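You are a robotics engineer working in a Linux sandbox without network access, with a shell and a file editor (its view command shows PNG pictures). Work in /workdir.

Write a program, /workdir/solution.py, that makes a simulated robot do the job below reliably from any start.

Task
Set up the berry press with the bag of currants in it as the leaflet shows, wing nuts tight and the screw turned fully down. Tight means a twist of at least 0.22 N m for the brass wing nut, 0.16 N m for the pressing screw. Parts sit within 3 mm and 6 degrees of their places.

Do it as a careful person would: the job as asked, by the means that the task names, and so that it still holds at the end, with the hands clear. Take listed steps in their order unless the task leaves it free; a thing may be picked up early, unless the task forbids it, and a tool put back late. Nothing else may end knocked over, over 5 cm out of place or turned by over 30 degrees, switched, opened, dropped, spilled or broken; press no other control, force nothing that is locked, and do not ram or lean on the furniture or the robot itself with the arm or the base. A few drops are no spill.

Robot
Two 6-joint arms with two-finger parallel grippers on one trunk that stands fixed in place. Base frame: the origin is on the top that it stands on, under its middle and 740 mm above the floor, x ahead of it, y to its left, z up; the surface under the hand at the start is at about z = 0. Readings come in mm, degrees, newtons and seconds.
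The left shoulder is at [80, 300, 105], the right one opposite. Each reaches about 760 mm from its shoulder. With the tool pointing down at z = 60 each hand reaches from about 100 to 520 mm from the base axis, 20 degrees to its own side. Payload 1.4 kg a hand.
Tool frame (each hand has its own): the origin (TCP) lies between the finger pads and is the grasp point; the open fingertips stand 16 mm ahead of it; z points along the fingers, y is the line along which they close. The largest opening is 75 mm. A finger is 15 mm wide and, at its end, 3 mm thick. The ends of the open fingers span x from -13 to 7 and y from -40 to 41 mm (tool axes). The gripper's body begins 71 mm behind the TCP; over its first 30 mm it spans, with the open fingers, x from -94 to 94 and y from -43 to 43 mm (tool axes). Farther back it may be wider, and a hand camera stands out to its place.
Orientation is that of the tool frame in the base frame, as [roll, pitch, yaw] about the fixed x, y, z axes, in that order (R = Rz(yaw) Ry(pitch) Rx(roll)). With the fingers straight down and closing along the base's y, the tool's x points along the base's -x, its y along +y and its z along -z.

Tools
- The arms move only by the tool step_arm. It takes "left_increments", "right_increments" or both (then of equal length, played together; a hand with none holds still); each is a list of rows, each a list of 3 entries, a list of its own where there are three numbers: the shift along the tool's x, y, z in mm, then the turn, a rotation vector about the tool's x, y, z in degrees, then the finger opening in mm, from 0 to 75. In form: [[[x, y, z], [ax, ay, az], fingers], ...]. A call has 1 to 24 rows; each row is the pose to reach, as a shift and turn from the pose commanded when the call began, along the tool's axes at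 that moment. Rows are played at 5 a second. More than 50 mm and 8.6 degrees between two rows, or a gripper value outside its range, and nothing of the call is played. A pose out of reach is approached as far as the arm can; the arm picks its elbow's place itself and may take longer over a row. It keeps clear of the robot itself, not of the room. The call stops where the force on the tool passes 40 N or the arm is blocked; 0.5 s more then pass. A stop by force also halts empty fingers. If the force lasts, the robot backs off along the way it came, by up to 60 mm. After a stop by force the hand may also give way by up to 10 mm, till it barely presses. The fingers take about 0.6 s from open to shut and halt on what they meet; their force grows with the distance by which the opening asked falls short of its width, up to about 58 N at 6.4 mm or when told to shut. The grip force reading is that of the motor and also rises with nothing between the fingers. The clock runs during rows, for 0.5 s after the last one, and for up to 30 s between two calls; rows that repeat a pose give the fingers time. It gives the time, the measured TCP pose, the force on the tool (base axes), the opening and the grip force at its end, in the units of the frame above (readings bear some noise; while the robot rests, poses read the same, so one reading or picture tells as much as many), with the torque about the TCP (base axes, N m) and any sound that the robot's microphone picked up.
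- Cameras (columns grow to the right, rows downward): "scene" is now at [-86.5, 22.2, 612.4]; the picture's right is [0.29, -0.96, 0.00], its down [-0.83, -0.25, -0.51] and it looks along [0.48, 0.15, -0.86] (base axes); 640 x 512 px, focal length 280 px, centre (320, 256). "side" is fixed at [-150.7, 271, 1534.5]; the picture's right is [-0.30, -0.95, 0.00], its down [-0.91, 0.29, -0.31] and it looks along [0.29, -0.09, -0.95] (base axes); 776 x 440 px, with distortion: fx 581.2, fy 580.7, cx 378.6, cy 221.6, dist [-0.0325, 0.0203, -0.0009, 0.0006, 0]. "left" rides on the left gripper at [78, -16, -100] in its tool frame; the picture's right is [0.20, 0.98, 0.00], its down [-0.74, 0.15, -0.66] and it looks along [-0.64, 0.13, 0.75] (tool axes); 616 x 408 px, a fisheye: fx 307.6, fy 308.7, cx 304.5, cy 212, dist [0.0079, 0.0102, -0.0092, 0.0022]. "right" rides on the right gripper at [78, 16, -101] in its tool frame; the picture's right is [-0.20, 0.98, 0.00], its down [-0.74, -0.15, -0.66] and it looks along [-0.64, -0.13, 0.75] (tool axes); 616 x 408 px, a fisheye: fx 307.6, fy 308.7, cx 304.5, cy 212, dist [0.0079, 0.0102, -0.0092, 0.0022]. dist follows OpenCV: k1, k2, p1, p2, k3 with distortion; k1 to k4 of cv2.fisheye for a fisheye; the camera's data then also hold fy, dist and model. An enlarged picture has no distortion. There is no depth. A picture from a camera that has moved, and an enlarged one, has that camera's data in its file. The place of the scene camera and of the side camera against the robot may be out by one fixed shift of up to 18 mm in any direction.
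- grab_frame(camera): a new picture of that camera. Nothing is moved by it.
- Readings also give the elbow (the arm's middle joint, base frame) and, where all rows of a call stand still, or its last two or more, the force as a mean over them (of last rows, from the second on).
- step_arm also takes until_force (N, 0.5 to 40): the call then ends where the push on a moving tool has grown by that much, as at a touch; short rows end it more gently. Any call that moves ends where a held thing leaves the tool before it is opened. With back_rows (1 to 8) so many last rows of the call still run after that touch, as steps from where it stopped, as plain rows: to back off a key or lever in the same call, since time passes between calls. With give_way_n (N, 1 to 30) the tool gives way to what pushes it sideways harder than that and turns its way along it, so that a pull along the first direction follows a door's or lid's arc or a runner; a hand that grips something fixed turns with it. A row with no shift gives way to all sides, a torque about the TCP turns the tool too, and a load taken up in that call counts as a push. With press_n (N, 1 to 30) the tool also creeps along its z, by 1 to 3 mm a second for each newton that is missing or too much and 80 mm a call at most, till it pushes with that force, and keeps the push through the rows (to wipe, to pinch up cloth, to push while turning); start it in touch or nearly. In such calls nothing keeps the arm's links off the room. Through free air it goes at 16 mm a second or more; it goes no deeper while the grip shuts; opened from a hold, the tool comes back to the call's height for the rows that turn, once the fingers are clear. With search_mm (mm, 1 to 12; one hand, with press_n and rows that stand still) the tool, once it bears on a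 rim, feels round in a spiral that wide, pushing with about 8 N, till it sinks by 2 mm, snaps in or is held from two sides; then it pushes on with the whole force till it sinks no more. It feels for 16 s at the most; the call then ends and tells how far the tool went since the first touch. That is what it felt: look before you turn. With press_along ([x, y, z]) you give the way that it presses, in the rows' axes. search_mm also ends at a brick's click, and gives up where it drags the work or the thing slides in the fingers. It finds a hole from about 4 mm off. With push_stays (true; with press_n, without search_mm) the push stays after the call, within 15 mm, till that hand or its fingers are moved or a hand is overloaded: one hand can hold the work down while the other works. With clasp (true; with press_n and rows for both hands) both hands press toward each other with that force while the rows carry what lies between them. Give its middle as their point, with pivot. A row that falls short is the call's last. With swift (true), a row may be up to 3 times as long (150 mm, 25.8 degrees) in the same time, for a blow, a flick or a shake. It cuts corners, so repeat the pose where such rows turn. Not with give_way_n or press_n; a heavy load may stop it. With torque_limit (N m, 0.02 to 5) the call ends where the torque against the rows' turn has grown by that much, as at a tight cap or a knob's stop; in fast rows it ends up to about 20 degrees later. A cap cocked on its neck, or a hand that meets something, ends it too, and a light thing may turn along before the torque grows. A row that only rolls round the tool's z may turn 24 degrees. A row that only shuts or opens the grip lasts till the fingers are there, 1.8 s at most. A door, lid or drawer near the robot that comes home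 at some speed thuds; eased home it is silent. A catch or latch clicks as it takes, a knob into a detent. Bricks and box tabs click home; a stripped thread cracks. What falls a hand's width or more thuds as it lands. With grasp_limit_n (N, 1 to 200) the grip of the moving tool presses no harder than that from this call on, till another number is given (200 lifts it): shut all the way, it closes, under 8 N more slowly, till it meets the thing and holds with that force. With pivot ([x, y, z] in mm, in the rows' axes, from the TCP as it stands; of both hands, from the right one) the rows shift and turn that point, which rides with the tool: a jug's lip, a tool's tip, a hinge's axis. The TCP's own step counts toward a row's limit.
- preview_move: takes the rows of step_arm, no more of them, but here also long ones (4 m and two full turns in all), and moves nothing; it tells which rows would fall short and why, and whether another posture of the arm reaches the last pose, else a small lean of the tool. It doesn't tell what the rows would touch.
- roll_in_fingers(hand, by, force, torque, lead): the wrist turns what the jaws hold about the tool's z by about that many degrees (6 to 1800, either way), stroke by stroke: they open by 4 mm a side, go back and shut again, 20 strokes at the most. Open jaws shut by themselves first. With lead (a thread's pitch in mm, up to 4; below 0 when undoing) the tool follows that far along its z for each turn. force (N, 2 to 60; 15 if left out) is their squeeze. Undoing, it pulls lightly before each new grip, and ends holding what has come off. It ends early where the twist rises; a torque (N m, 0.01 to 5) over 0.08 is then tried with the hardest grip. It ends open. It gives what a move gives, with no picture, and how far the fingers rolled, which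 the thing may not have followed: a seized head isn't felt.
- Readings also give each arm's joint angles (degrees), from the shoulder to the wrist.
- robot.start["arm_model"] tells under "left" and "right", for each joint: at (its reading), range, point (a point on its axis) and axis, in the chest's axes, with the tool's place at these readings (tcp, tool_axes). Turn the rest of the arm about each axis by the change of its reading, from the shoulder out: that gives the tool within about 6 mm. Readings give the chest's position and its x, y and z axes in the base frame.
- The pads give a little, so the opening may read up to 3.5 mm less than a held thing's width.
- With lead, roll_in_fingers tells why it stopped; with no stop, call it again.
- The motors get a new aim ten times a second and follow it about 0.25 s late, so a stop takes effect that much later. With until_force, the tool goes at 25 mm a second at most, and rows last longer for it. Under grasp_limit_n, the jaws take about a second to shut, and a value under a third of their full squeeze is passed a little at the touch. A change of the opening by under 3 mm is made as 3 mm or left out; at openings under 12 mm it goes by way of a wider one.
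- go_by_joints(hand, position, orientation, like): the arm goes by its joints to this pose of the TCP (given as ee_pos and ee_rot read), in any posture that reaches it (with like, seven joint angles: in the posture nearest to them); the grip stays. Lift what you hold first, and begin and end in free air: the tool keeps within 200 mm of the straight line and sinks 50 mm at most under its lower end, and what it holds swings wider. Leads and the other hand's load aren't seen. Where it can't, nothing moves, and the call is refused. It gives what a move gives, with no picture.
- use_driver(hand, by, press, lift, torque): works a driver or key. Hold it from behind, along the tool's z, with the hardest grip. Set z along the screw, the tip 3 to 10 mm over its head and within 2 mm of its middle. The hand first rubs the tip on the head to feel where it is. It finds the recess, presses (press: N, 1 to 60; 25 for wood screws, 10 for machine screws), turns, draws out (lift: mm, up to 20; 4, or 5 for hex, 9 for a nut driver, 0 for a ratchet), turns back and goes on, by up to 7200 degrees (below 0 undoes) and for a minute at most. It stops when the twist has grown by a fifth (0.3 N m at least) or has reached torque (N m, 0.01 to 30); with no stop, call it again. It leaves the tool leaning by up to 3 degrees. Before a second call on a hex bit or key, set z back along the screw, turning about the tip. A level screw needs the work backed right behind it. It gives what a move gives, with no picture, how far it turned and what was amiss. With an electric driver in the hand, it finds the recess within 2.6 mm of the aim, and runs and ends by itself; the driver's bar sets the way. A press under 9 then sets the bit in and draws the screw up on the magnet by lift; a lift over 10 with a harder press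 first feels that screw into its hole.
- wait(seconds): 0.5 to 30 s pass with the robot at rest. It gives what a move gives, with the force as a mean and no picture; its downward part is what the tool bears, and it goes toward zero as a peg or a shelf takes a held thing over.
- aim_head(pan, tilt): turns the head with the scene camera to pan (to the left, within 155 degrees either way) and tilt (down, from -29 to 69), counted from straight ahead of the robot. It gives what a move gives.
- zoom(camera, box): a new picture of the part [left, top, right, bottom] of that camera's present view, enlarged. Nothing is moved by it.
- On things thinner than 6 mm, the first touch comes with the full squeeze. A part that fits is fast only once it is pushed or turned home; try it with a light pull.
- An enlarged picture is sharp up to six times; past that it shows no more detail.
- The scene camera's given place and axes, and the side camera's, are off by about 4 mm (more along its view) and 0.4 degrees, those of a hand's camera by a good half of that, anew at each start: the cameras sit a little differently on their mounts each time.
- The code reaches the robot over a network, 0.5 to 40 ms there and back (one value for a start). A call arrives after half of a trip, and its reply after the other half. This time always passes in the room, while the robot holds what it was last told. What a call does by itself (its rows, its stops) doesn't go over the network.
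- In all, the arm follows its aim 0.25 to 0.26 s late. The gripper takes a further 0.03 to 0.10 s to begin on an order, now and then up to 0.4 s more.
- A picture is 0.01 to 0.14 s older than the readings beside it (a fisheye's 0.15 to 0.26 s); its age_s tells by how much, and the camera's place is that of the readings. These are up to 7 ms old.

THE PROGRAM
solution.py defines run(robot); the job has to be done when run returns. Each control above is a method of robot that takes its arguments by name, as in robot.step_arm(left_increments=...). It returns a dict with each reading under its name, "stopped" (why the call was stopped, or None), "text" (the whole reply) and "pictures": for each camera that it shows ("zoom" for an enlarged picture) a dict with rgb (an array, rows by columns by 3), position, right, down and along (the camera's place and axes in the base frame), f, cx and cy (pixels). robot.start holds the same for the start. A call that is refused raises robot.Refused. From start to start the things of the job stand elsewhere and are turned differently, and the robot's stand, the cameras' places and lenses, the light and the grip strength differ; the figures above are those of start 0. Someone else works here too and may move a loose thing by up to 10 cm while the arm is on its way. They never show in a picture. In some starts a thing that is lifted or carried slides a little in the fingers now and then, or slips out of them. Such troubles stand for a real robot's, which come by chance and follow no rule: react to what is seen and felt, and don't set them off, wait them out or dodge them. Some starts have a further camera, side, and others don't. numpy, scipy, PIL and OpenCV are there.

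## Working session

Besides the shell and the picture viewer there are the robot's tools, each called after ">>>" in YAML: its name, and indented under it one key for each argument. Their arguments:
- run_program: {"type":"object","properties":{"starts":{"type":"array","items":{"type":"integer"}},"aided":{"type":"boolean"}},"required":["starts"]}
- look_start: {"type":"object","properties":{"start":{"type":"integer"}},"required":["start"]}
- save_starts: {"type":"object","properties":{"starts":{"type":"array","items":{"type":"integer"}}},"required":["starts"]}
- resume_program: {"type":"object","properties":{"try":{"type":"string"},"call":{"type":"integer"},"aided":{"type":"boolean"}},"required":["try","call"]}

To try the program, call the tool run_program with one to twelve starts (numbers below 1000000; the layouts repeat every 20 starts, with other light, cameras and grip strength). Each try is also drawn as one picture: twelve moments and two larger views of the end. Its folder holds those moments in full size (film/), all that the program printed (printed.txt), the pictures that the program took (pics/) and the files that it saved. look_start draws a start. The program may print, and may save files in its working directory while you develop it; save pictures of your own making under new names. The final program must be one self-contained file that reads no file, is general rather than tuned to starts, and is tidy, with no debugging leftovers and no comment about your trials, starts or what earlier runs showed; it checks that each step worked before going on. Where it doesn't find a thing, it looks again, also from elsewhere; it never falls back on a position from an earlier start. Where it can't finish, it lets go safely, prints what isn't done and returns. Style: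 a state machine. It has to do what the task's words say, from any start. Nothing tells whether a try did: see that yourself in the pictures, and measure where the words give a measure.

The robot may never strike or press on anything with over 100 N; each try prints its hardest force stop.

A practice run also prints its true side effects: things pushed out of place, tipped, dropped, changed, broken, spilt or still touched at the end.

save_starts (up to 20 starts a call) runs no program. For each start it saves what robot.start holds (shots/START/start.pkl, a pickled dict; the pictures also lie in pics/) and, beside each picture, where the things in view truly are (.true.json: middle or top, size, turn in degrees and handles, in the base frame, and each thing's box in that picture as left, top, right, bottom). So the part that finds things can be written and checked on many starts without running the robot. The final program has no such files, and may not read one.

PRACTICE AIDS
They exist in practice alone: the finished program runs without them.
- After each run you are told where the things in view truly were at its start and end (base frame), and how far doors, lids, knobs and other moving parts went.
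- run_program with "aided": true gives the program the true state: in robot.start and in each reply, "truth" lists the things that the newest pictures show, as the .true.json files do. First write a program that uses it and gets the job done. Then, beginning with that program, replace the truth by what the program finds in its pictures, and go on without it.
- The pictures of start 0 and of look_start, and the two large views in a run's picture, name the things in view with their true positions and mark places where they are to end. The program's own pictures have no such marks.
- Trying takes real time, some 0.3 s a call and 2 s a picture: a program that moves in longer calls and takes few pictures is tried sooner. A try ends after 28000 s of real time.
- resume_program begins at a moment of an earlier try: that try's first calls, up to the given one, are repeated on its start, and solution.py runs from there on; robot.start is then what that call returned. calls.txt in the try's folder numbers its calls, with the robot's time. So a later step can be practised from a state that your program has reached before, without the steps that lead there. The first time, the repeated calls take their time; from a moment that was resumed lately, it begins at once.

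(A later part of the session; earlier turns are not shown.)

```bash
cd /workdir/dev && W=190 ./lg 041_start77 186 396 "tint|see . press|> l|> r|search" | head -230
```

```text
[186 228] >l 2r -2.2 0.7 0.5 | 0.6 0.2 1.3 g0 @ 377.7 249.7 131.2 F -5.0 -0.4 0.1 M -0.02 -0.02 0.04 gap 6.3 60.7 
[187 228] see l grid OK q0.77 v0.29 inn -0.9 1.8 -1.6 -1.4 0.1 -0.0 | press 0.2 0.1 29.2 0.4 -0.3 179.5
[187 228] see l half 2 OK q0.64 v0.68 inn 0.1 -0.2 0.0 0.1 -0.0 0.0 | press 0.4 0.2 36.4 0.0 -0.1 90.6
[187 228] == release | left half half 2 wall 334
[188 229] >l 1r -0.0 0.0 0.0 g22 @ 377.8 250.0 131.3 F -1.2 -0.2 -0.1 M 0.02 -0.02 -0.01 gap 22.3 0.1 
[189 231] >l 5r -4.4 -0.2 -39.6 | 0.1 -0.1 -0.2 g22 @ 373.7 253.5 169.3 F 0.2 -0.3 -2.8 M 0.03 -0.02 0.05 gap 22.3 0.1 
[189 231] == check | left half half 2 wall 336
[190 231] see l half 1 OK q0.63 v0.56 inn 0.2 0.3 -0.5 0.3 -0.4 1.3 | press 1.0 -1.2 35.5 -0.1 -0.8 -89.4
[190 231] see l half 2 OK q0.67 v0.61 inn 0.5 -0.3 -0.3 -0.6 -0.0 0.4 | press 1.3 0.5 36.0 -0.4 -0.5 90.9
[190 231] == plan | front pin half 2 wall 338
[190 231] == approach | front pin pin 2 left lean 32 w14.8 cost 1.4 final True wall 339
[191 235] >l 11r -92.4 -349.7 63.2 | 10.9 -14.9 22.0 g29 @ 272.3 -97.8 137.9 F -0.3 -0.1 1.1 M 0.04 0.02 -0.02 gap 29.3 0.0 
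[192 235] see l holder OK q0.59 v0.94 inn 2.0 -2.2 1.2 -0.4 0.3 -0.0 | at 319.9 -147.4 0.0
[192 235] see l pin 2 OK q0.81 v0.69 inn 2.4 0.6 -2.0 0.9 0.2 0.2 | at 279.8 -121.0 5.9
[192 235] == grasp | front pin pin 2 wall 342
[193 236] >l 5r 2.1 -1.0 24.1 | -0.5 -0.1 0.0 g29 @ 278.2 -108.1 117.6 F -0.4 1.3 2.0 M -0.03 -0.01 -0.05 gap 29.3 0.0 
[194 236] see l holder OK q0.60 v0.91 inn 0.0 -0.8 -0.1 -0.2 -0.0 -0.1 | at 319.5 -147.6 0.0
[194 236] see l pin 2 OK q0.79 v0.70 inn 1.2 0.3 -0.9 0.7 -0.3 0.8 | at 279.8 -121.1 5.8
[195 238] >l 5r 6.0 -1.0 18.3 | -0.2 -0.2 0.2 g29 @ 279.4 -113.1 99.9 F 0.2 0.5 1.3 M 0.02 0.04 -0.01 gap 29.3 0.1 
[196 238] see l holder OK q0.56 v0.82 inn 0.1 -0.8 0.0 -0.0 -0.0 -0.1 | at 319.3 -147.7 0.0
[196 238] see l pin 2 OK q0.77 v0.70 inn 1.9 0.2 -0.9 0.4 -0.3 0.1 | at 279.8 -121.2 5.8
[197 239] >l 2r 1.2 -0.8 0.8 | -0.2 -0.3 0.2 g29 @ 278.7 -112.4 95.9 F 2.2 -3.8 0.4 M 0.03 0.06 -0.01 gap 29.3 0.0 
[198 239] see l holder OK q0.55 v0.80 inn 0.4 -0.6 1.1 0.1 -0.1 -0.1 | at 319.1 -147.9 0.0
[198 239] see l pin 2 OK q0.79 v0.68 inn 1.2 0.1 -0.3 0.3 -0.3 -1.0 | at 279.7 -121.4 5.8
[199 240] >l 2r -1.2 -1.0 -1.6 | -0.0 -0.3 0.2 g29 @ 277.4 -113.8 97.7 F 0.9 -2.2 -0.6 M 0.00 0.03 -0.03 gap 29.3 0.0 
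[200 240] see l holder OK q0.55 v0.81 inn -0.1 -0.6 0.5 0.0 -0.0 -0.1 | at 319.0 -147.9 -0.0
[200 240] see l pin 2 OK q0.78 v0.69 inn 1.3 0.1 -0.4 0.2 -0.1 0.5 | at 279.7 -121.4 5.8
[201 241] >l 3r 0.0 0.0 -0.0 g0 grasp_limit_n=60 @ 277.4 -113.8 98.0 F 2.0 -3.8 0.6 M 0.02 -0.02 -0.01 gap 13.4 60.4 
[202 243] >l 6r -23.3 -1.1 -38.5 g0 @ 279.6 -113.7 146.1 F -1.7 3.0 -2.4 M -0.08 0.03 0.05 gap 13.4 60.0 
[203 243] see l pin 2 OK q0.85 v0.71 inn 2.4 0.3 -0.7 1.4 -2.0 -0.0 | at 283.7 -125.4 53.8
[203 243] == carry | front pin pin 2 wall 355
[204 247] >l 17r 187.3 167.1 -206.8 | -21.6 1.6 -37.6 g0 @ 272.7 202.9 217.5 F -2.2 0.8 -2.9 M 0.06 -0.05 0.00 gap 13.4 60.2 
[205 247] see l half 2 OK q0.57 v0.88 inn 0.3 -0.3 -0.6 0.5 -0.1 0.3 | press 1.2 0.8 35.7 -0.2 -0.3 91.1
[205 247] see l half 1 OK q0.59 v0.66 inn 0.0 -0.1 -0.3 -0.3 0.4 -0.9 | press 1.1 -1.0 35.5 -0.1 -0.6 -90.0
[205 247] see l pin 2 OK q0.53 v0.70 inn -2.6 0.4 0.6 -0.5 3.1 0.0 | press -77.5 -0.9 131.8 0.4 2.9 -14.5
[205 247] == fit | front pin pin 2 wall 362
[206 249] >l 5r 5.2 1.8 13.2 | -0.0 -2.9 -0.0 g0 @ 274.1 203.4 203.7 F 1.4 -0.8 2.0 M -0.03 0.07 0.00 gap 13.4 60.0 
[207 249] see l half 2 OK q0.58 v0.88 inn 0.1 -0.6 -0.5 0.1 0.1 0.1 | press 1.4 0.8 35.6 -0.2 -0.2 91.2
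[207 249] see l half 1 OK q0.58 v0.63 inn 0.0 -0.0 -0.2 -0.2 0.3 -0.3 | press 1.1 -1.0 35.5 -0.1 -0.5 -90.2
[207 249] see l pin 2 OK q0.50 v0.70 inn -0.2 0.2 -0.2 -0.3 0.3 0.0 | press -73.0 -1.3 118.4 -0.4 0.8 -14.3
[208 251] >l 5r -0.9 0.4 0.3 | -0.3 -0.7 0.4 g0 @ 275.2 204.2 204.3 F 1.6 0.2 1.5 M 0.00 0.03 0.02 gap 13.4 60.0 
[209 251] see l half 2 OK q0.57 v0.88 inn -0.1 -0.3 -0.3 0.1 0.0 -0.1 | press 1.5 0.8 35.5 -0.2 -0.2 91.1
[209 251] see l half 1 OK q0.56 v0.73 inn -0.2 -0.5 0.5 -0.2 0.3 0.3 | press 1.0 -0.8 35.6 -0.1 -0.4 -90.0
[209 251] see l pin 2 OK q0.63 v0.71 inn 0.5 0.0 0.0 -0.3 -0.6 -0.6 | press -69.7 0.3 119.1 -0.2 -0.4 -14.1
[210 253] >l 4r 0.1 -1.2 0.2 | 0.0 0.5 0.4 g0 @ 275.0 202.7 204.7 F 1.2 0.0 1.3 M -0.01 0.03 0.01 gap 13.4 60.1 
[211 253] see l half 2 OK q0.57 v0.88 inn 0.1 -0.3 -0.3 0.1 0.1 -0.0 | press 1.5 0.8 35.4 -0.2 -0.2 91.1
[211 253] see l half 1 OK q0.59 v0.64 inn -0.0 -0.0 0.0 -0.0 0.2 -0.3 | press 1.0 -0.8 35.6 -0.0 -0.4 -90.2
[211 253] see l pin 2 OK q0.53 v0.73 inn 0.1 0.1 -0.2 -0.0 -0.1 -0.4 | press -70.1 -1.1 119.5 -0.0 -0.3 -14.5
[212 256] >l 6r 5.0 0.6 8.1 | 0.0 0.3 0.0 g0 until_force=8 @ 274.9 203.5 193.5 F 1.4 -0.8 1.7 M -0.01 0.07 0.04 gap 13.4 60.8 
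[213 256] see l half 2 OK q0.58 v0.90 inn 0.2 -0.5 -0.3 -0.0 0.0 0.2 | press 1.8 0.9 35.4 -0.2 -0.2 91.2
[213 256] see l half 1 OK q0.55 v0.64 inn -0.0 0.4 -0.4 -0.1 0.1 -0.1 | press 1.2 -0.8 35.5 -0.0 -0.3 -90.3
[213 256] see l pin 2 OK q0.55 v0.65 inn 0.2 -0.2 0.6 -0.0 -1.3 -0.2 | press -70.4 -0.9 108.3 -0.1 -0.3 -14.6
[214 258] >l 7r 5.0 0.7 8.7 | -0.2 0.7 -0.1 g0 until_force=8 @ 274.9 204.0 185.1 F 0.2 -0.6 1.3 M 0.06 0.03 -0.01 gap 13.4 60.1 
[215 258] see l half 2 OK q0.56 v0.84 inn 0.0 -0.4 -0.3 0.1 -0.0 0.1 | press 1.9 0.9 35.4 -0.2 -0.2 91.2
[215 258] see l half 1 OK q0.53 v0.63 inn -0.1 0.1 -0.3 -0.1 0.2 -0.1 | press 1.2 -0.7 35.5 -0.0 -0.3 -90.4
[215 258] see l pin 2 OK q0.56 v0.58 inn -0.0 0.2 -0.9 -0.2 1.3 -0.0 | press -71.5 0.3 99.6 0.1 0.6 -14.7
[216 261] >l 9r 7.7 0.2 12.7 | -0.0 -0.6 -0.0 g0 until_force=8 @ 274.8 204.5 168.6 F 1.6 0.4 1.5 M 0.03 0.08 0.02 gap 13.4 60.2 
[217 261] see l half 2 OK q0.57 v0.80 inn 0.2 -0.4 0.0 -0.1 -0.0 -0.2 | press 2.1 1.1 35.3 -0.2 -0.2 91.1
[217 261] see l half 1 OK q0.58 v0.58 inn 0.1 1.0 -0.4 0.1 0.1 -0.3 | press 1.7 -0.7 35.5 -0.0 -0.3 -90.6
[217 261] see l pin 2 OK q0.57 v0.52 inn 0.7 -0.1 0.2 0.2 -1.1 0.3 | press -69.6 0.4 82.9 0.0 -0.5 -14.6
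[218 264] >l 7r 5.5 0.5 9.1 | 0.2 0.9 0.2 g0 until_force=8 @ 274.9 205.4 159.4 F 1.0 -0.8 0.8 M -0.01 0.05 0.02 gap 13.4 59.8 
[219 264] see l half 2 OK q0.57 v0.75 inn 0.5 -0.3 0.3 -0.0 -0.1 -0.2 | press 2.2 1.4 35.4 -0.2 -0.2 90.9
[219 264] see l half 1 OK q0.55 v0.52 inn -0.1 0.5 -0.1 0.0 0.1 -0.2 | press 2.0 -0.5 35.5 -0.0 -0.3 -90.8
[219 264] see l pin 2 OK q0.53 v0.48 inn -1.2 -0.1 0.6 0.1 0.5 -0.6 | press -70.8 1.0 73.8 -0.2 0.2 -14.7
[220 266] >l 7r 5.0 0.8 9.0 | 0.1 -0.3 0.2 g0 until_force=8 @ 274.6 204.7 147.5 F 1.2 -1.1 0.6 M 0.00 0.05 -0.03 gap 13.4 60.0 
[221 266] see l half 2 OK q0.55 v0.68 inn -0.1 -0.4 0.4 -0.1 -0.0 -0.2 | press 2.5 1.3 35.4 -0.2 -0.2 90.8
[221 266] see l half 1 OK q0.51 v0.48 inn 0.0 0.4 0.1 0.1 0.1 -0.1 | press 2.2 -0.5 35.5 0.0 -0.3 -90.8
[221 266] see l pin 2 OK q0.66 v0.40 inn -0.3 -0.4 0.2 0.0 -0.3 -0.1 | press -70.7 1.0 62.0 -0.1 0.2 -14.7
[222 268] >l 3r 5.4 -1.3 5.0 | 0.1 0.1 0.2 g0 @ 274.0 203.7 142.3 F 0.6 0.8 0.3 M -0.03 0.05 0.01 gap 13.4 60.0 
[223 268] see l half 2 OK q0.55 v0.67 inn -0.1 0.1 0.3 0.0 -0.0 -0.1 | press 2.5 1.3 35.5 -0.2 -0.2 90.8
[223 268] see l half 1 OK q0.49 v0.45 inn 0.0 0.1 0.0 0.2 0.0 -0.1 | press 2.3 -0.5 35.5 0.0 -0.3 -90.9
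[223 268] see l pin 2 OK q0.64 v0.35 inn -0.5 -0.2 -0.4 -0.3 0.8 -0.3 | press -71.2 0.3 56.6 -0.1 0.4 -15.1
[223 268] == release | front pin pin 2 wall 405
[224 269] >l 1r 0.0 0.0 -0.0 g29 @ 273.9 203.5 142.0 F 1.3 -0.7 1.0 M 0.05 0.04 -0.03 gap 28.4 0.1 
[225 270] >l 5r -10.3 -0.0 -38.1 | -0.1 -0.0 0.2 g29 @ 265.3 206.5 181.5 F 0.7 1.2 -1.8 M -0.04 -0.01 -0.06 gap 28.4 0.1 
[225 270] == check | front pin pin 2 wall 408
[226 270] see l half 1 OK q0.57 v0.74 inn 0.0 0.1 -0.1 0.0 0.1 -0.2 | press 2.4 -0.5 35.5 0.0 -0.3 -91.0
[226 270] see l half 2 OK q0.57 v0.78 inn -0.1 0.0 0.1 -0.1 0.2 -0.1 | press 2.5 1.3 35.5 -0.2 -0.2 90.7
[226 270] see l pin 2 OK q0.61 v0.69 inn 1.5 -0.5 -0.2 -0.6 -0.2 -0.5 | press -70.4 -0.7 52.9 -0.5 -0.0 -15.2
[227 274] >l 9r -41.0 10.2 -20.7 | -11.7 12.1 53.7 g29 @ 291.0 209.5 218.6 F -0.2 1.0 1.5 M -0.03 0.03 -0.02 gap 28.4 0.1 
[228 274] >l 1r 0.0 0.0 0.0 g75 @ 290.4 209.7 219.0 F -0.2 1.6 -3.0 M -0.04 -0.01 -0.01 gap 75.0 0.1 
[229 274] see l half 1 OK q0.59 v0.75 inn 0.1 -0.9 -0.2 -0.1 -0.1 0.1 | press 1.7 -0.5 35.5 0.0 -0.3 -90.9
[229 274] see l half 2 OK q0.57 v0.90 inn -0.2 0.1 -0.2 -0.2 -0.0 0.2 | press 2.3 1.2 35.5 -0.2 -0.2 90.8
[229 274] see l pin 2 OK q0.58 v0.72 inn 0.9 -0.5 -1.4 -0.3 0.1 -0.8 | press -70.4 -0.8 52.8 -0.5 0.0 -15.2
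[229 274] == plan | back pin pin 2 wall 414
[229 274] == approach | left half half 2 left lean 16 w6.4 cost 1.1 final True wall 415
[230 278] >l 7r 9.0 60.2 87.2 | 22.6 -1.6 -34.7 g22 @ 375.0 255.2 171.5 F -4.3 0.0 -2.6 M 0.04 -0.01 -0.03 gap 22.9 0.1 
[231 278] see l half 2 OK q0.66 v0.60 inn -0.4 0.7 0.6 -0.2 0.0 -0.3 | press 2.0 1.0 35.6 -0.2 -0.2 90.7
[231 278] == grasp | left half half 2 wall 418
[232 279] >l 4r 2.2 -0.5 22.0 | 0.2 -0.4 -0.3 g22 @ 377.9 254.1 148.3 F 2.1 -1.1 1.4 M 0.05 -0.02 -0.05 gap 22.9 0.1 
[233 279] see l half 2 OK q0.62 v0.64 inn -0.2 0.5 0.2 -0.2 0.0 -0.2 | press 1.8 0.9 35.6 -0.2 -0.2 90.6
[234 280] >l 4r 2.4 -2.1 17.0 | 0.2 -0.2 0.0 g22 @ 378.0 251.6 131.2 F 2.3 -0.3 1.0 M 0.07 0.04 0.01 gap 22.9 0.0 
[235 280] see l half 2 OK q0.61 v0.70 inn -0.2 0.2 0.0 0.1 0.1 -0.3 | press 1.7 0.9 35.6 -0.2 -0.2 90.5
[236 282] >l 3r -0.0 -0.0 0.0 g0 grasp_limit_n=60 @ 377.7 251.6 130.8 F 3.0 -0.3 2.7 M 0.08 0.01 -0.01 gap 6.4 60.0 
[237 282] see l grid OK q0.77 v0.27 inn -1.0 1.0 -0.7 -1.4 0.1 0.6 | press 0.7 0.2 29.1 0.4 -0.4 179.5
[237 282] see l half 2 OK q0.62 v0.67 inn 0.5 0.1 0.5 0.0 0.3 0.1 | press 1.5 0.9 36.4 -0.4 0.3 90.6
[237 282] == fit | left half half 2 wall 426
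[238 283] >l 2r 0.2 -1.8 -0.5 | 0.1 0.3 0.6 g0 @ 377.6 249.6 130.9 F 0.1 0.1 -0.6 M 0.02 -0.07 0.02 gap 6.4 59.8 
[239 283] see l grid OK q0.77 v0.27 inn -0.1 0.7 -0.2 -0.9 -0.2 0.2 | press 0.8 0.1 29.1 0.4 -0.5 179.5
[239 283] see l half 2 OK q0.63 v0.67 inn 0.0 0.1 0.2 -0.0 -0.0 0.0 | press 1.5 0.2 36.1 -0.2 -0.1 90.2
[240 284] >l 2r 0.2 -0.8 -0.5 | 0.1 0.1 0.1 g0 @ 377.6 249.6 130.9 F -0.3 0.1 0.0 M 0.04 -0.10 -0.01 gap 6.4 59.6 
[241 284] see l grid OK q0.77 v0.28 inn -0.3 1.2 -0.5 -1.5 -0.1 0.4 | press 0.9 0.1 29.0 0.5 -0.5 179.4
[241 284] see l half 2 OK q0.62 v0.66 inn -0.0 0.0 0.2 -0.0 -0.0 -0.0 | press 1.5 0.3 36.2 -0.2 -0.1 90.2
[242 286] >l 2r 0.2 -0.6 -0.5 | 0.0 0.1 0.1 g0 @ 376.9 248.7 131.1 F 3.9 0.4 0.2 M -0.04 0.05 -0.02 gap 6.4 59.9 
[243 286] see l grid OK q0.76 v0.28 inn -1.2 2.6 -1.8 -2.3 0.3 0.8 | press 1.0 0.0 28.9 0.5 -0.6 179.3
[243 286] see l half 2 OK q0.63 v0.65 inn -0.1 -0.1 0.0 -0.1 0.0 0.0 | press 0.8 -0.0 35.9 -0.1 -0.3 90.0
[243 286] == release | left half half 2 wall 436
[244 287] >l 1r -0.0 0.0 0.0 g22 @ 377.0 249.1 130.8 F -0.2 0.2 0.0 M -0.01 -0.03 0.01 gap 22.4 0.1 
[245 289] >l 5r -4.8 0.2 -39.0 | -0.1 -0.0 -0.1 g22 @ 371.9 250.7 171.0 F -1.3 -0.5 -0.8 M -0.03 -0.03 0.03 gap 22.4 0.1 
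[245 289] == check | left half half 2 wall 439
[246 289] see l half 1 OK q0.68 v0.59 inn 0.2 0.6 -0.2 0.4 -0.4 1.3 | press 1.6 -0.5 35.5 0.0 -0.3 -90.2
[246 289] see l pin 2 OK q0.55 v0.53 inn -1.1 1.0 0.0 1.1 0.1 -0.8 | press -71.1 -0.6 53.1 -0.5 -0.1 -15.2
[246 289] see l half 2 OK q0.66 v0.59 inn -0.2 0.1 -0.4 -0.4 -0.1 0.1 | press 1.1 0.0 35.8 -0.2 -0.4 90.1
[246 289] == plan | back pin half 2 wall 441
[246 289] == approach | back pin pin 1 left lean 32 w14.8 cost 1.6 final True wall 441
[247 292] >l 12r -125.6 -396.0 69.4 | 10.9 -15.6 21.6 g29 @ 276.0 -158.4 139.7 F -0.1 -0.7 0.8 M 0.05 0.02 -0.04 gap 28.4 0.0 
[248 292] see l holder OK q0.63 v0.77 inn 0.3 1.4 0.3 -0.0 -0.0 0.1 | at 320.1 -148.3 0.0
[248 292] see l pin 1 OK q0.80 v0.69 inn 1.0 0.6 -1.0 0.3 0.3 0.7 | at 283.0 -177.6 5.9
[248 292] == grasp | back pin pin 1 wall 445
[249 294] >l 4r 5.3 0.9 22.6 | -0.3 -0.3 -0.0 g29 @ 278.1 -161.6 116.8 F 1.4 -4.0 0.9 M 0.04 0.00 -0.04 gap 28.4 0.0 
[250 294] see l holder OK q0.62 v0.86 inn -0.5 0.4 0.4 0.1 -0.2 0.1 | at 320.4 -147.8 0.0
[250 294] see l pin 1 OK q0.78 v0.70 inn 0.9 0.5 -0.5 0.4 -0.2 0.1 | at 283.6 -177.2 5.9
[251 296] >l 5r 2.8 0.8 18.3 | -0.5 -0.4 0.0 g29 @ 283.5 -168.7 103.2 F -0.5 1.1 2.3 M 0.04 0.05 -0.03 gap 28.4 0.1 
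[252 296] see l holder OK q0.61 v0.86 inn -0.2 -0.1 -0.5 -0.0 0.1 0.0 | at 320.5 -147.8 0.0
[252 296] see l pin 1 OK q0.77 v0.70 inn 0.8 0.4 -0.8 0.2 0.4 0.3 | at 283.8 -177.2 5.8
[253 296] >l 2r 2.5 -0.2 2.4 | -0.2 0.3 0.2 g29 @ 283.5 -168.0 98.9 F -3.1 5.1 -2.7 M 0.02 -0.01 0.05 gap 28.4 0.1 
[254 296] see l holder OK q0.60 v0.87 inn 1.2 -1.5 0.0 -0.0 -0.1 -0.3 | at 320.1 -148.2 0.0
[254 296] see l pin 1 OK q0.81 v0.69 inn 0.5 -0.3 -0.5 0.1 0.6 0.1 | at 283.3 -177.6 5.8
[255 298] >l 2r -0.0 -1.9 0.0 | 0.3 0.1 0.2 g29 @ 281.8 -170.4 99.5 F -2.0 5.8 -1.9 M -0.02 0.01 -0.05 gap 28.4 0.0 
[256 298] see l holder OK q0.60 v0.86 inn 0.4 -1.5 0.1 0.1 0.1 -0.2 | at 319.7 -148.4 0.0
[256 298] see l pin 1 OK q0.80 v0.69 inn -0.1 -0.5 -0.1 0.1 0.4 0.4 | at 282.9 -177.7 5.7
[257 298] >l 2r 1.0 -0.9 -0.2 | 0.2 0.3 0.1 g29 @ 281.0 -170.4 99.8 F 0.1 -0.3 0.4 M 0.00 0.01 -0.02 gap 28.4 0.0 
[258 298] see l holder OK q0.61 v0.86 inn -0.1 -0.3 0.1 0.1 0.1 -0.1 | at 319.5 -148.5 0.0
[258 298] see l pin 1 OK q0.79 v0.69 inn 0.9 0.0 -0.5 0.0 0.1 0.5 | at 282.8 -177.8 5.7
[259 300] >l 3r 0.0 0.0 0.0 g0 grasp_limit_n=60 @ 281.8 -169.7 99.6 F -0.9 5.2 -0.2 M -0.05 0.00 0.04 gap 13.4 60.0 
[260 302] >l 6r -23.6 -1.0 -38.3 g0 @ 281.1 -169.4 142.7 F -2.3 5.1 -4.3 M -0.04 -0.04 0.00 gap 13.4 60.0 
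[261 302] see l pin 1 OK q0.83 v0.74 inn 1.8 0.1 -0.2 0.8 -1.6 -0.1 | at 284.2 -180.2 48.7
[261 302] == carry | back pin pin 1 wall 461
[262 306] >l 20r 156.1 315.1 -194.8 | -29.7 0.9 -49.5 g0 @ 418.3 201.5 221.6 F -0.4 -0.5 -0.2 M 0.04 0.00 -0.01 gap 13.4 60.1 
[263 306] see l half 2 OK q0.53 v0.18 inn 0.6 -0.2 0.5 -1.0 0.0 -1.7 | press 1.0 0.2 36.2 -0.2 -0.4 89.7
[263 306] see l half 1 OK q0.67 v0.13 inn -0.6 -1.2 2.1 0.1 -1.1 0.6 | press 1.5 0.1 35.6 0.0 -0.4 -89.9
[263 306] see l pin 1 OK q0.88 v0.72 inn -0.3 0.2 0.1 0.0 -0.2 -0.6 | press 74.0 0.2 134.4 0.4 -0.5 -0.1
[263 306] == fit | back pin pin 1 wall 468
[264 308] >l 5r 7.5 0.5 12.6 | 0.3 0.4 -0.0 g0 @ 415.6 202.0 205.3 F 3.3 -2.4 1.3 M 0.03 0.06 0.00 gap 13.4 60.0 
[265 308] see l half 2 OK q0.55 v0.26 inn 0.1 0.4 0.3 -0.5 0.2 -1.3 | press 0.4 -0.3 36.4 -0.3 -0.4 88.9
[265 308] see l half 1 OK q0.59 v0.18 inn -0.2 -0.5 0.1 0.2 -0.1 -0.2 | press 1.1 0.0 35.6 0.0 -0.4 -90.1
[265 308] see l pin 1 OK q0.75 v0.72 inn 0.7 0.4 -0.5 0.2 -0.4 0.5 | press 69.7 0.6 117.8 0.9 0.3 -0.3
[266 310] >l 5r -2.1 -0.1 0.2 | 0.8 -0.1 -0.1 g0 @ 417.9 200.7 205.3 F 3.6 -0.9 2.1 M 0.06 0.01 0.02 gap 13.4 60.2 
[267 310] see l half 2 OK q0.55 v0.26 inn -0.7 0.5 0.3 -0.3 0.1 -0.5 | press 0.0 -0.7 36.5 -0.3 -0.4 88.6
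[267 310] see l half 1 OK q0.63 v0.18 inn 0.7 -0.1 -0.2 0.2 -0.2 0.0 | press 1.0 -0.3 35.6 0.0 -0.4 -90.2
[267 310] see l pin 1 OK q0.78 v0.73 inn -0.7 -0.0 -0.1 -0.4 1.3 0.7 | press 70.6 -1.5 117.7 0.0 1.3 -0.3
[268 312] >l 5r -0.0 0.0 -0.8 | 0.3 -1.2 0.4 g0 @ 416.9 200.7 206.0 F 2.6 -2.3 1.7 M 0.02 0.03 0.01 gap 13.4 60.3 
[269 312] see l half 2 OK q0.55 v0.25 inn 0.8 -0.4 -0.2 -0.6 0.1 -0.7 | press 0.0 -0.4 36.5 -0.4 -0.5 88.4
[269 312] see l half 1 OK q0.64 v0.16 inn -0.2 -1.4 1.6 -0.2 -0.5 -0.2 | press 0.6 -0.2 35.6 0.0 -0.4 -90.0
[269 312] see l pin 1 OK q0.79 v0.75 inn -0.5 -0.2 0.1 -0.4 0.8 -0.5 | press 70.7 -2.1 118.8 -0.5 0.6 -0.7
[270 313] >l 4r -0.2 0.0 0.2 | -0.3 -0.6 0.4 g0 @ 416.7 201.5 205.8 F 1.4 -1.3 0.4 M -0.01 0.03 0.07 gap 13.4 59.7 
[271 313] see l half 2 OK q0.55 v0.25 inn 0.5 0.2 0.6 -0.5 -0.3 -0.3 | press -0.1 -0.3 36.6 -0.4 -0.5 88.2
[271 313] see l half 1 OK q0.60 v0.16 inn -0.3 -0.2 0.6 0.5 -0.5 -0.2 | press 0.7 -0.0 35.6 0.0 -0.4 -90.1
[271 313] see l pin 1 OK q0.79 v0.74 inn -1.1 0.1 0.5 -0.1 -0.1 -0.7 | press 70.5 -1.8 118.8 -0.4 0.2 -1.0
[272 315] >l 5r -0.8 0.0 0.5 | -0.3 -0.2 0.1 g0 @ 418.8 201.4 206.2 F 2.9 -0.9 2.2 M 0.01 0.06 -0.02 gap 13.4 60.1 
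[273 315] see l half 2 OK q0.54 v0.24 inn 0.3 -0.8 -0.7 -0.7 0.0 -0.5 | press -0.0 -0.3 36.6 -0.4 -0.5 88.1
[273 315] see l half 1 OK q0.59 v0.16 inn 0.2 0.1 0.0 0.4 -0.2 -0.2 | press 0.7 -0.1 35.6 0.0 -0.4 -90.2
[273 315] see l pin 1 OK q0.80 v0.72 inn 0.6 -0.2 0.3 0.0 -0.7 -0.1 | press 73.4 -1.2 119.2 -0.2 -0.2 -0.9
[274 317] >l 4r 1.0 -0.5 -0.2 | -0.0 0.3 0.2 g0 @ 417.7 199.0 205.1 F 3.2 -0.3 2.2 M -0.03 0.07 0.00 gap 13.4 60.0 
[275 317] see l half 2 OK q0.54 v0.24 inn -0.3 0.3 -0.0 -0.2 -0.0 -0.1 | press -0.2 -0.4 36.6 -0.5 -0.5 88.1
[275 317] see l half 1 OK q0.62 v0.16 inn 0.5 -0.1 -0.1 0.4 -0.1 0.0 | press 0.6 -0.2 35.6 0.0 -0.4 -90.3
[275 317] see l pin 1 OK q0.80 v0.72 inn -1.1 0.2 0.2 -0.1 0.8 -0.5 | press 71.0 -2.9 118.2 -0.1 0.7 -1.3
[276 319] >l 5r -0.0 0.8 -0.4 | -0.1 -0.7 -0.1 g0 @ 417.2 200.6 206.0 F 3.2 -1.7 1.8 M -0.03 0.08 0.01 gap 13.4 60.3 
[277 319] see l half 2 OK q0.57 v0.22 inn 0.3 -0.2 0.3 -1.0 -0.5 -0.6 | press -0.3 -0.3 36.6 -0.5 -0.6 87.8
[277 319] see l half 1 OK q0.63 v0.15 inn 0.1 0.0 0.2 0.6 -0.4 -0.1 | press 0.6 -0.1 35.6 0.0 -0.4 -90.3
[277 319] see l pin 1 OK q0.82 v0.75 inn -0.1 -0.1 0.8 0.1 -1.9 0.3 | press 72.8 -0.9 119.4 0.1 -1.2 -1.1
[278 320] >l 4r -0.4 -0.7 0.6 | 0.1 1.2 0.1 g0 @ 416.9 200.7 205.1 F 3.4 -1.6 2.6 M 0.04 0.03 0.03 gap 13.4 60.0 
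[279 320] see l half 2 OK q0.62 v0.23 inn 0.2 0.3 0.7 -0.7 -0.5 -0.4 | press -0.5 -0.3 36.7 -0.5 -0.6 87.7
[279 320] see l half 1 OK q0.61 v0.17 inn -0.2 0.3 -0.2 0.4 -0.2 0.1 | press 0.7 0.1 35.6 0.0 -0.4 -90.3
[279 320] see l pin 1 OK q0.79 v0.75 inn -0.1 0.3 -0.6 -0.3 0.9 -0.6 | press 70.5 -1.0 118.1 0.1 0.3 -1.2
[280 322] >l 5r -0.7 -0.4 -0.2 | 0.1 -0.3 0.1 g0 @ 418.7 200.5 205.9 F 3.0 -0.7 1.1 M -0.01 0.03 0.03 gap 13.4 59.9 
[281 322] see l half 2 OK q0.58 v0.21 inn 0.0 0.2 0.9 -0.6 -0.7 -0.2 | press -0.6 -0.3 36.8 -0.5 -0.6 87.6
[281 322] see l half 1 OK q0.58 v0.15 inn 0.2 -0.5 0.7 0.1 -0.4 -0.0 | press 0.6 0.1 35.6 0.0 -0.4 -90.2
[281 322] see l pin 1 OK q0.79 v0.71 inn 1.0 -0.0 -0.2 0.1 -0.8 0.0 | press 73.4 -1.2 118.9 0.1 -0.5 -1.3
[282 324] >l 5r 0.8 -0.4 -0.5 | 0.1 0.5 0.0 g0 @ 417.1 200.5 206.4 F 1.4 0.4 0.2 M 0.04 0.03 0.02 gap 13.4 59.8 
[283 324] see l half 2 OK q0.57 v0.22 inn -0.2 0.3 0.7 -0.5 -0.3 -0.1 | press -0.7 -0.4 36.8 -0.5 -0.7 87.5
[283 324] see l half 1 OK q0.58 v0.16 inn 0.4 0.0 0.0 0.4 -0.3 0.3 | press 0.5 0.0 35.6 0.0 -0.4 -90.1
[283 324] see l pin 1 OK q0.81 v0.72 inn 1.2 0.1 -0.6 -0.0 -0.1 0.3 | press 72.1 -1.0 119.3 0.1 -0.6 -1.3
[284 326] >l 6r 4.5 -0.6 8.1 | 0.0 0.6 -0.0 g0 until_force=8 @ 418.7 199.9 199.1 F 3.9 -1.6 3.2 M 0.05 -0.02 0.03 gap 13.4 59.5 
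[285 326] see l half 2 OK q0.51 v0.26 inn 0.3 0.2 -0.9 0.0 -0.1 1.9 | press -0.6 -0.0 36.7 -0.5 -0.7 88.7
[285 326] see l half 1 OK q0.60 v0.18 inn 1.0 -0.3 0.1 0.5 -0.4 -0.7 | press 0.5 -0.5 35.6 0.0 -0.4 -90.5
[285 326] see l pin 1 OK q0.80 v0.69 inn -0.3 -0.1 -0.6 -0.2 1.5 0.1 | press 72.7 -1.3 111.9 0.1 0.3 -1.3
[286 328] >l 7r 5.2 0.2 8.7 | -0.2 -0.9 -0.3 g0 until_force=8 @ 417.5 198.7 187.8 F 3.4 -0.8 2.0 M 0.03 0.06 -0.03 gap 13.4 59.9 
[287 328] see l half 2 OK q0.51 v0.31 inn -0.7 -0.2 -0.8 0.0 0.1 0.5 | press -0.5 -0.4 36.6 -0.5 -0.7 89.0
[287 328] see l half 1 OK q0.57 v0.21 inn 0.7 -0.6 0.1 0.9 -0.3 -0.4 | press 0.3 -0.8 35.6 0.1 -0.4 -90.9
[287 328] see l pin 1 OK q0.77 v0.58 inn -0.3 -0.0 0.2 0.1 0.4 -0.4 | press 71.8 -1.7 100.7 0.3 0.3 -1.3
[288 331] >l 9r 7.7 -0.7 12.9 | 0.1 -0.3 0.2 g0 until_force=8 @ 416.8 198.9 172.6 F 3.9 -0.9 1.5 M 0.02 0.06 -0.04 gap 13.4 60.1 
[289 331] see l half 2 OK q0.55 v0.39 inn 1.2 -1.9 -1.4 -1.0 -0.5 -1.0 | press 0.2 -0.1 36.5 -0.5 -0.7 88.7
[289 331] see l half 1 OK q0.63 v0.27 inn -0.2 -0.9 0.7 -0.2 -0.2 -0.5 | press 0.3 -0.8 35.6 0.1 -0.4 -91.1
[289 331] see l pin 1 OK q0.72 v0.49 inn -0.4 -0.3 0.2 0.1 -0.1 0.1 | press 71.6 -1.4 85.9 0.3 0.1 -1.3
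[290 334] >l 7r 5.6 -0.2 9.9 | 0.2 -0.0 0.2 g0 until_force=8 @ 417.5 199.5 159.5 F 3.0 -1.8 0.5 M 0.05 0.03 0.02 gap 13.4 59.9 
[291 334] see l half 2 OK q0.57 v0.44 inn 1.1 -1.1 -1.0 -0.7 -0.3 -0.9 | press 0.5 0.1 36.4 -0.6 -0.8 88.3
[291 334] see l half 1 OK q0.62 v0.33 inn 0.0 0.0 0.1 0.1 -0.1 -0.4 | press 0.4 -0.9 35.6 0.1 -0.4 -91.4
[291 334] see l pin 1 OK q0.71 v0.40 inn -0.8 0.1 0.2 -0.2 0.5 -0.4 | press 71.1 -2.4 72.9 0.1 0.4 -1.3
[292 336] >l 7r 4.4 1.1 9.2 | 0.1 -0.3 0.1 g0 until_force=8 @ 417.3 198.9 150.7 F 2.1 -0.9 1.0 M 0.03 0.04 0.03 gap 13.4 60.0 
[293 336] see l half 2 OK q0.57 v0.47 inn 0.5 -0.7 -0.9 -0.5 -0.4 -1.0 | press 0.6 0.2 36.3 -0.6 -0.9 87.8
[293 336] see l half 1 OK q0.57 v0.37 inn 0.3 -0.0 0.1 -0.0 0.0 -0.2 | press 0.5 -1.2 35.6 0.1 -0.4 -91.5
[293 336] see l pin 1 OK q0.65 v0.32 inn -0.1 -0.5 0.3 -0.8 0.4 -0.4 | press 71.5 -2.8 64.4 -0.2 0.2 -1.6
[294 337] >l 3r 4.1 1.7 5.9 | -1.0 -0.1 -1.1 g0 @ 416.7 200.2 144.3 F 3.5 -1.3 0.4 M 0.01 0.09 -0.02 gap 13.4 59.3 
[295 337] see l half 2 OK q0.57 v0.50 inn -0.2 -0.0 -0.1 -0.1 -0.0 0.4 | press 0.6 0.1 36.3 -0.6 -0.9 88.0
[295 337] see l half 1 OK q0.60 v0.40 inn -0.5 -0.3 0.4 -0.5 0.0 -0.4 | press 0.6 -1.1 35.6 0.0 -0.4 -91.6
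[295 337] see l pin 1 OK q0.62 v0.21 inn 1.1 -0.1 -0.6 -0.6 0.2 -0.2 | press 71.6 -2.6 57.7 -0.5 -0.1 -0.9
[296 339] >l 2r 0.1 1.4 0.4 | -0.6 0.1 -0.3 g0 @ 417.2 201.6 143.6 F -0.5 -2.0 -0.9 M 0.01 0.06 -0.03 gap 13.4 59.7 
[297 339] see l half 2 OK q0.55 v0.47 inn -0.5 1.8 -0.4 0.3 -0.2 2.1 | press -0.3 -0.5 36.2 -0.6 -0.9 90.1
[297 339] see l half 1 OK q0.59 v0.41 inn -0.3 -0.1 0.2 -0.0 0.0 0.0 | press 0.6 -1.0 35.6 0.0 -0.4 -91.6
[297 339] see l pin 1 OK q0.69 v0.21 inn -1.9 0.8 0.5 0.8 0.6 -0.2 | press 70.6 -1.1 57.4 -0.2 0.6 -0.5
[298 340] >l 2r -0.0 0.7 0.7 | -0.1 -0.6 -0.3 g0 @ 417.3 201.3 141.6 F 2.7 -0.9 1.6 M -0.04 0.06 -0.09 gap 13.4 59.9 
[299 340] see l half 2 OK q0.57 v0.50 inn -0.2 -0.0 -0.3 0.3 -0.1 0.5 | press -0.1 -0.4 36.2 -0.5 -0.8 90.4
[299 340] see l half 1 OK q0.60 v0.41 inn -0.3 -0.2 0.4 -0.0 -0.1 0.1 | press 0.6 -0.8 35.6 0.0 -0.4 -91.4
[299 340] see l pin 1 OK q0.63 v0.24 inn -2.8 0.4 0.8 0.6 0.8 0.3 | press 69.0 -0.4 55.5 0.1 1.5 -0.1
[300 341] >l 2r -0.7 0.1 -0.3 | 0.1 -1.4 -0.1 g0 @ 416.6 201.7 142.2 F 3.3 -1.0 1.0 M -0.01 0.12 -0.06 gap 13.4 59.7 
[301 341] see l half 2 OK q0.57 v0.51 inn 0.2 -0.2 -0.2 0.4 -0.1 0.3 | press 0.1 -0.2 36.2 -0.5 -0.8 90.5
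[301 341] see l half 1 OK q0.60 v0.39 inn -0.3 -0.1 0.4 -0.2 -0.0 0.1 | press 0.7 -0.6 35.7 0.0 -0.4 -91.3
[301 341] see l pin 1 OK q0.60 v0.25 inn -2.5 0.1 0.9 -0.0 -1.0 -0.1 | press 69.7 -0.1 56.5 -0.1 0.0 -0.1
[302 343] >l 2r -1.3 -0.2 0.7 | -0.1 0.1 0.0 g0 @ 416.7 201.2 142.3 F -4.3 1.0 -2.4 M -0.07 0.00 -0.04 gap 13.4 59.9 
[303 343] see l half 2 OK q0.56 v0.51 inn -0.1 -0.1 -0.2 0.3 -0.2 0.2 | press 0.3 -0.2 36.2 -0.5 -0.8 90.6
[303 343] see l half 1 OK q0.59 v0.39 inn 0.0 0.2 0.2 -0.1 -0.0 0.0 | press 0.8 -0.5 35.7 0.0 -0.4 -91.2
[303 343] see l pin 1 OK q0.74 v0.25 inn -4.5 -0.4 1.6 0.0 0.2 0.4 | press 67.4 -0.2 56.9 -0.2 1.0 -0.0
[304 344] >l 2r -1.6 -0.3 1.3 | -0.1 -1.0 0.1 g0 @ 417.2 201.5 141.0 F 3.6 -0.9 1.1 M -0.04 0.16 -0.03 gap 13.4 59.9 
[305 344] see l half 2 OK q0.56 v0.52 inn 0.3 -0.4 0.0 0.3 -0.2 0.3 | press 0.6 0.1 36.1 -0.4 -0.8 90.8
[305 344] see l half 1 OK q0.60 v0.39 inn -0.6 -0.1 0.7 -0.2 -0.0 -0.1 | press 1.0 -0.3 35.7 0.0 -0.4 -91.1
[305 344] see l pin 1 OK q0.70 v0.25 inn -0.8 0.1 0.6 0.0 0.3 0.3 | press 67.6 0.6 55.7 0.1 1.1 0.1
[306 346] >l 2r -1.9 -0.3 0.4 | 0.1 -0.9 -0.0 g0 @ 418.2 201.7 140.0 F 1.4 -1.2 0.8 M 0.01 0.16 -0.02 gap 13.4 59.9 
[307 346] see l half 2 OK q0.56 v0.52 inn 0.3 -0.6 -0.2 0.1 -0.1 0.3 | press 1.0 0.3 36.1 -0.4 -0.8 91.0
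[307 346] see l half 1 OK q0.60 v0.40 inn -0.5 0.5 0.4 -0.1 0.0 -0.1 | press 1.5 -0.1 35.7 0.0 -0.4 -91.1
```

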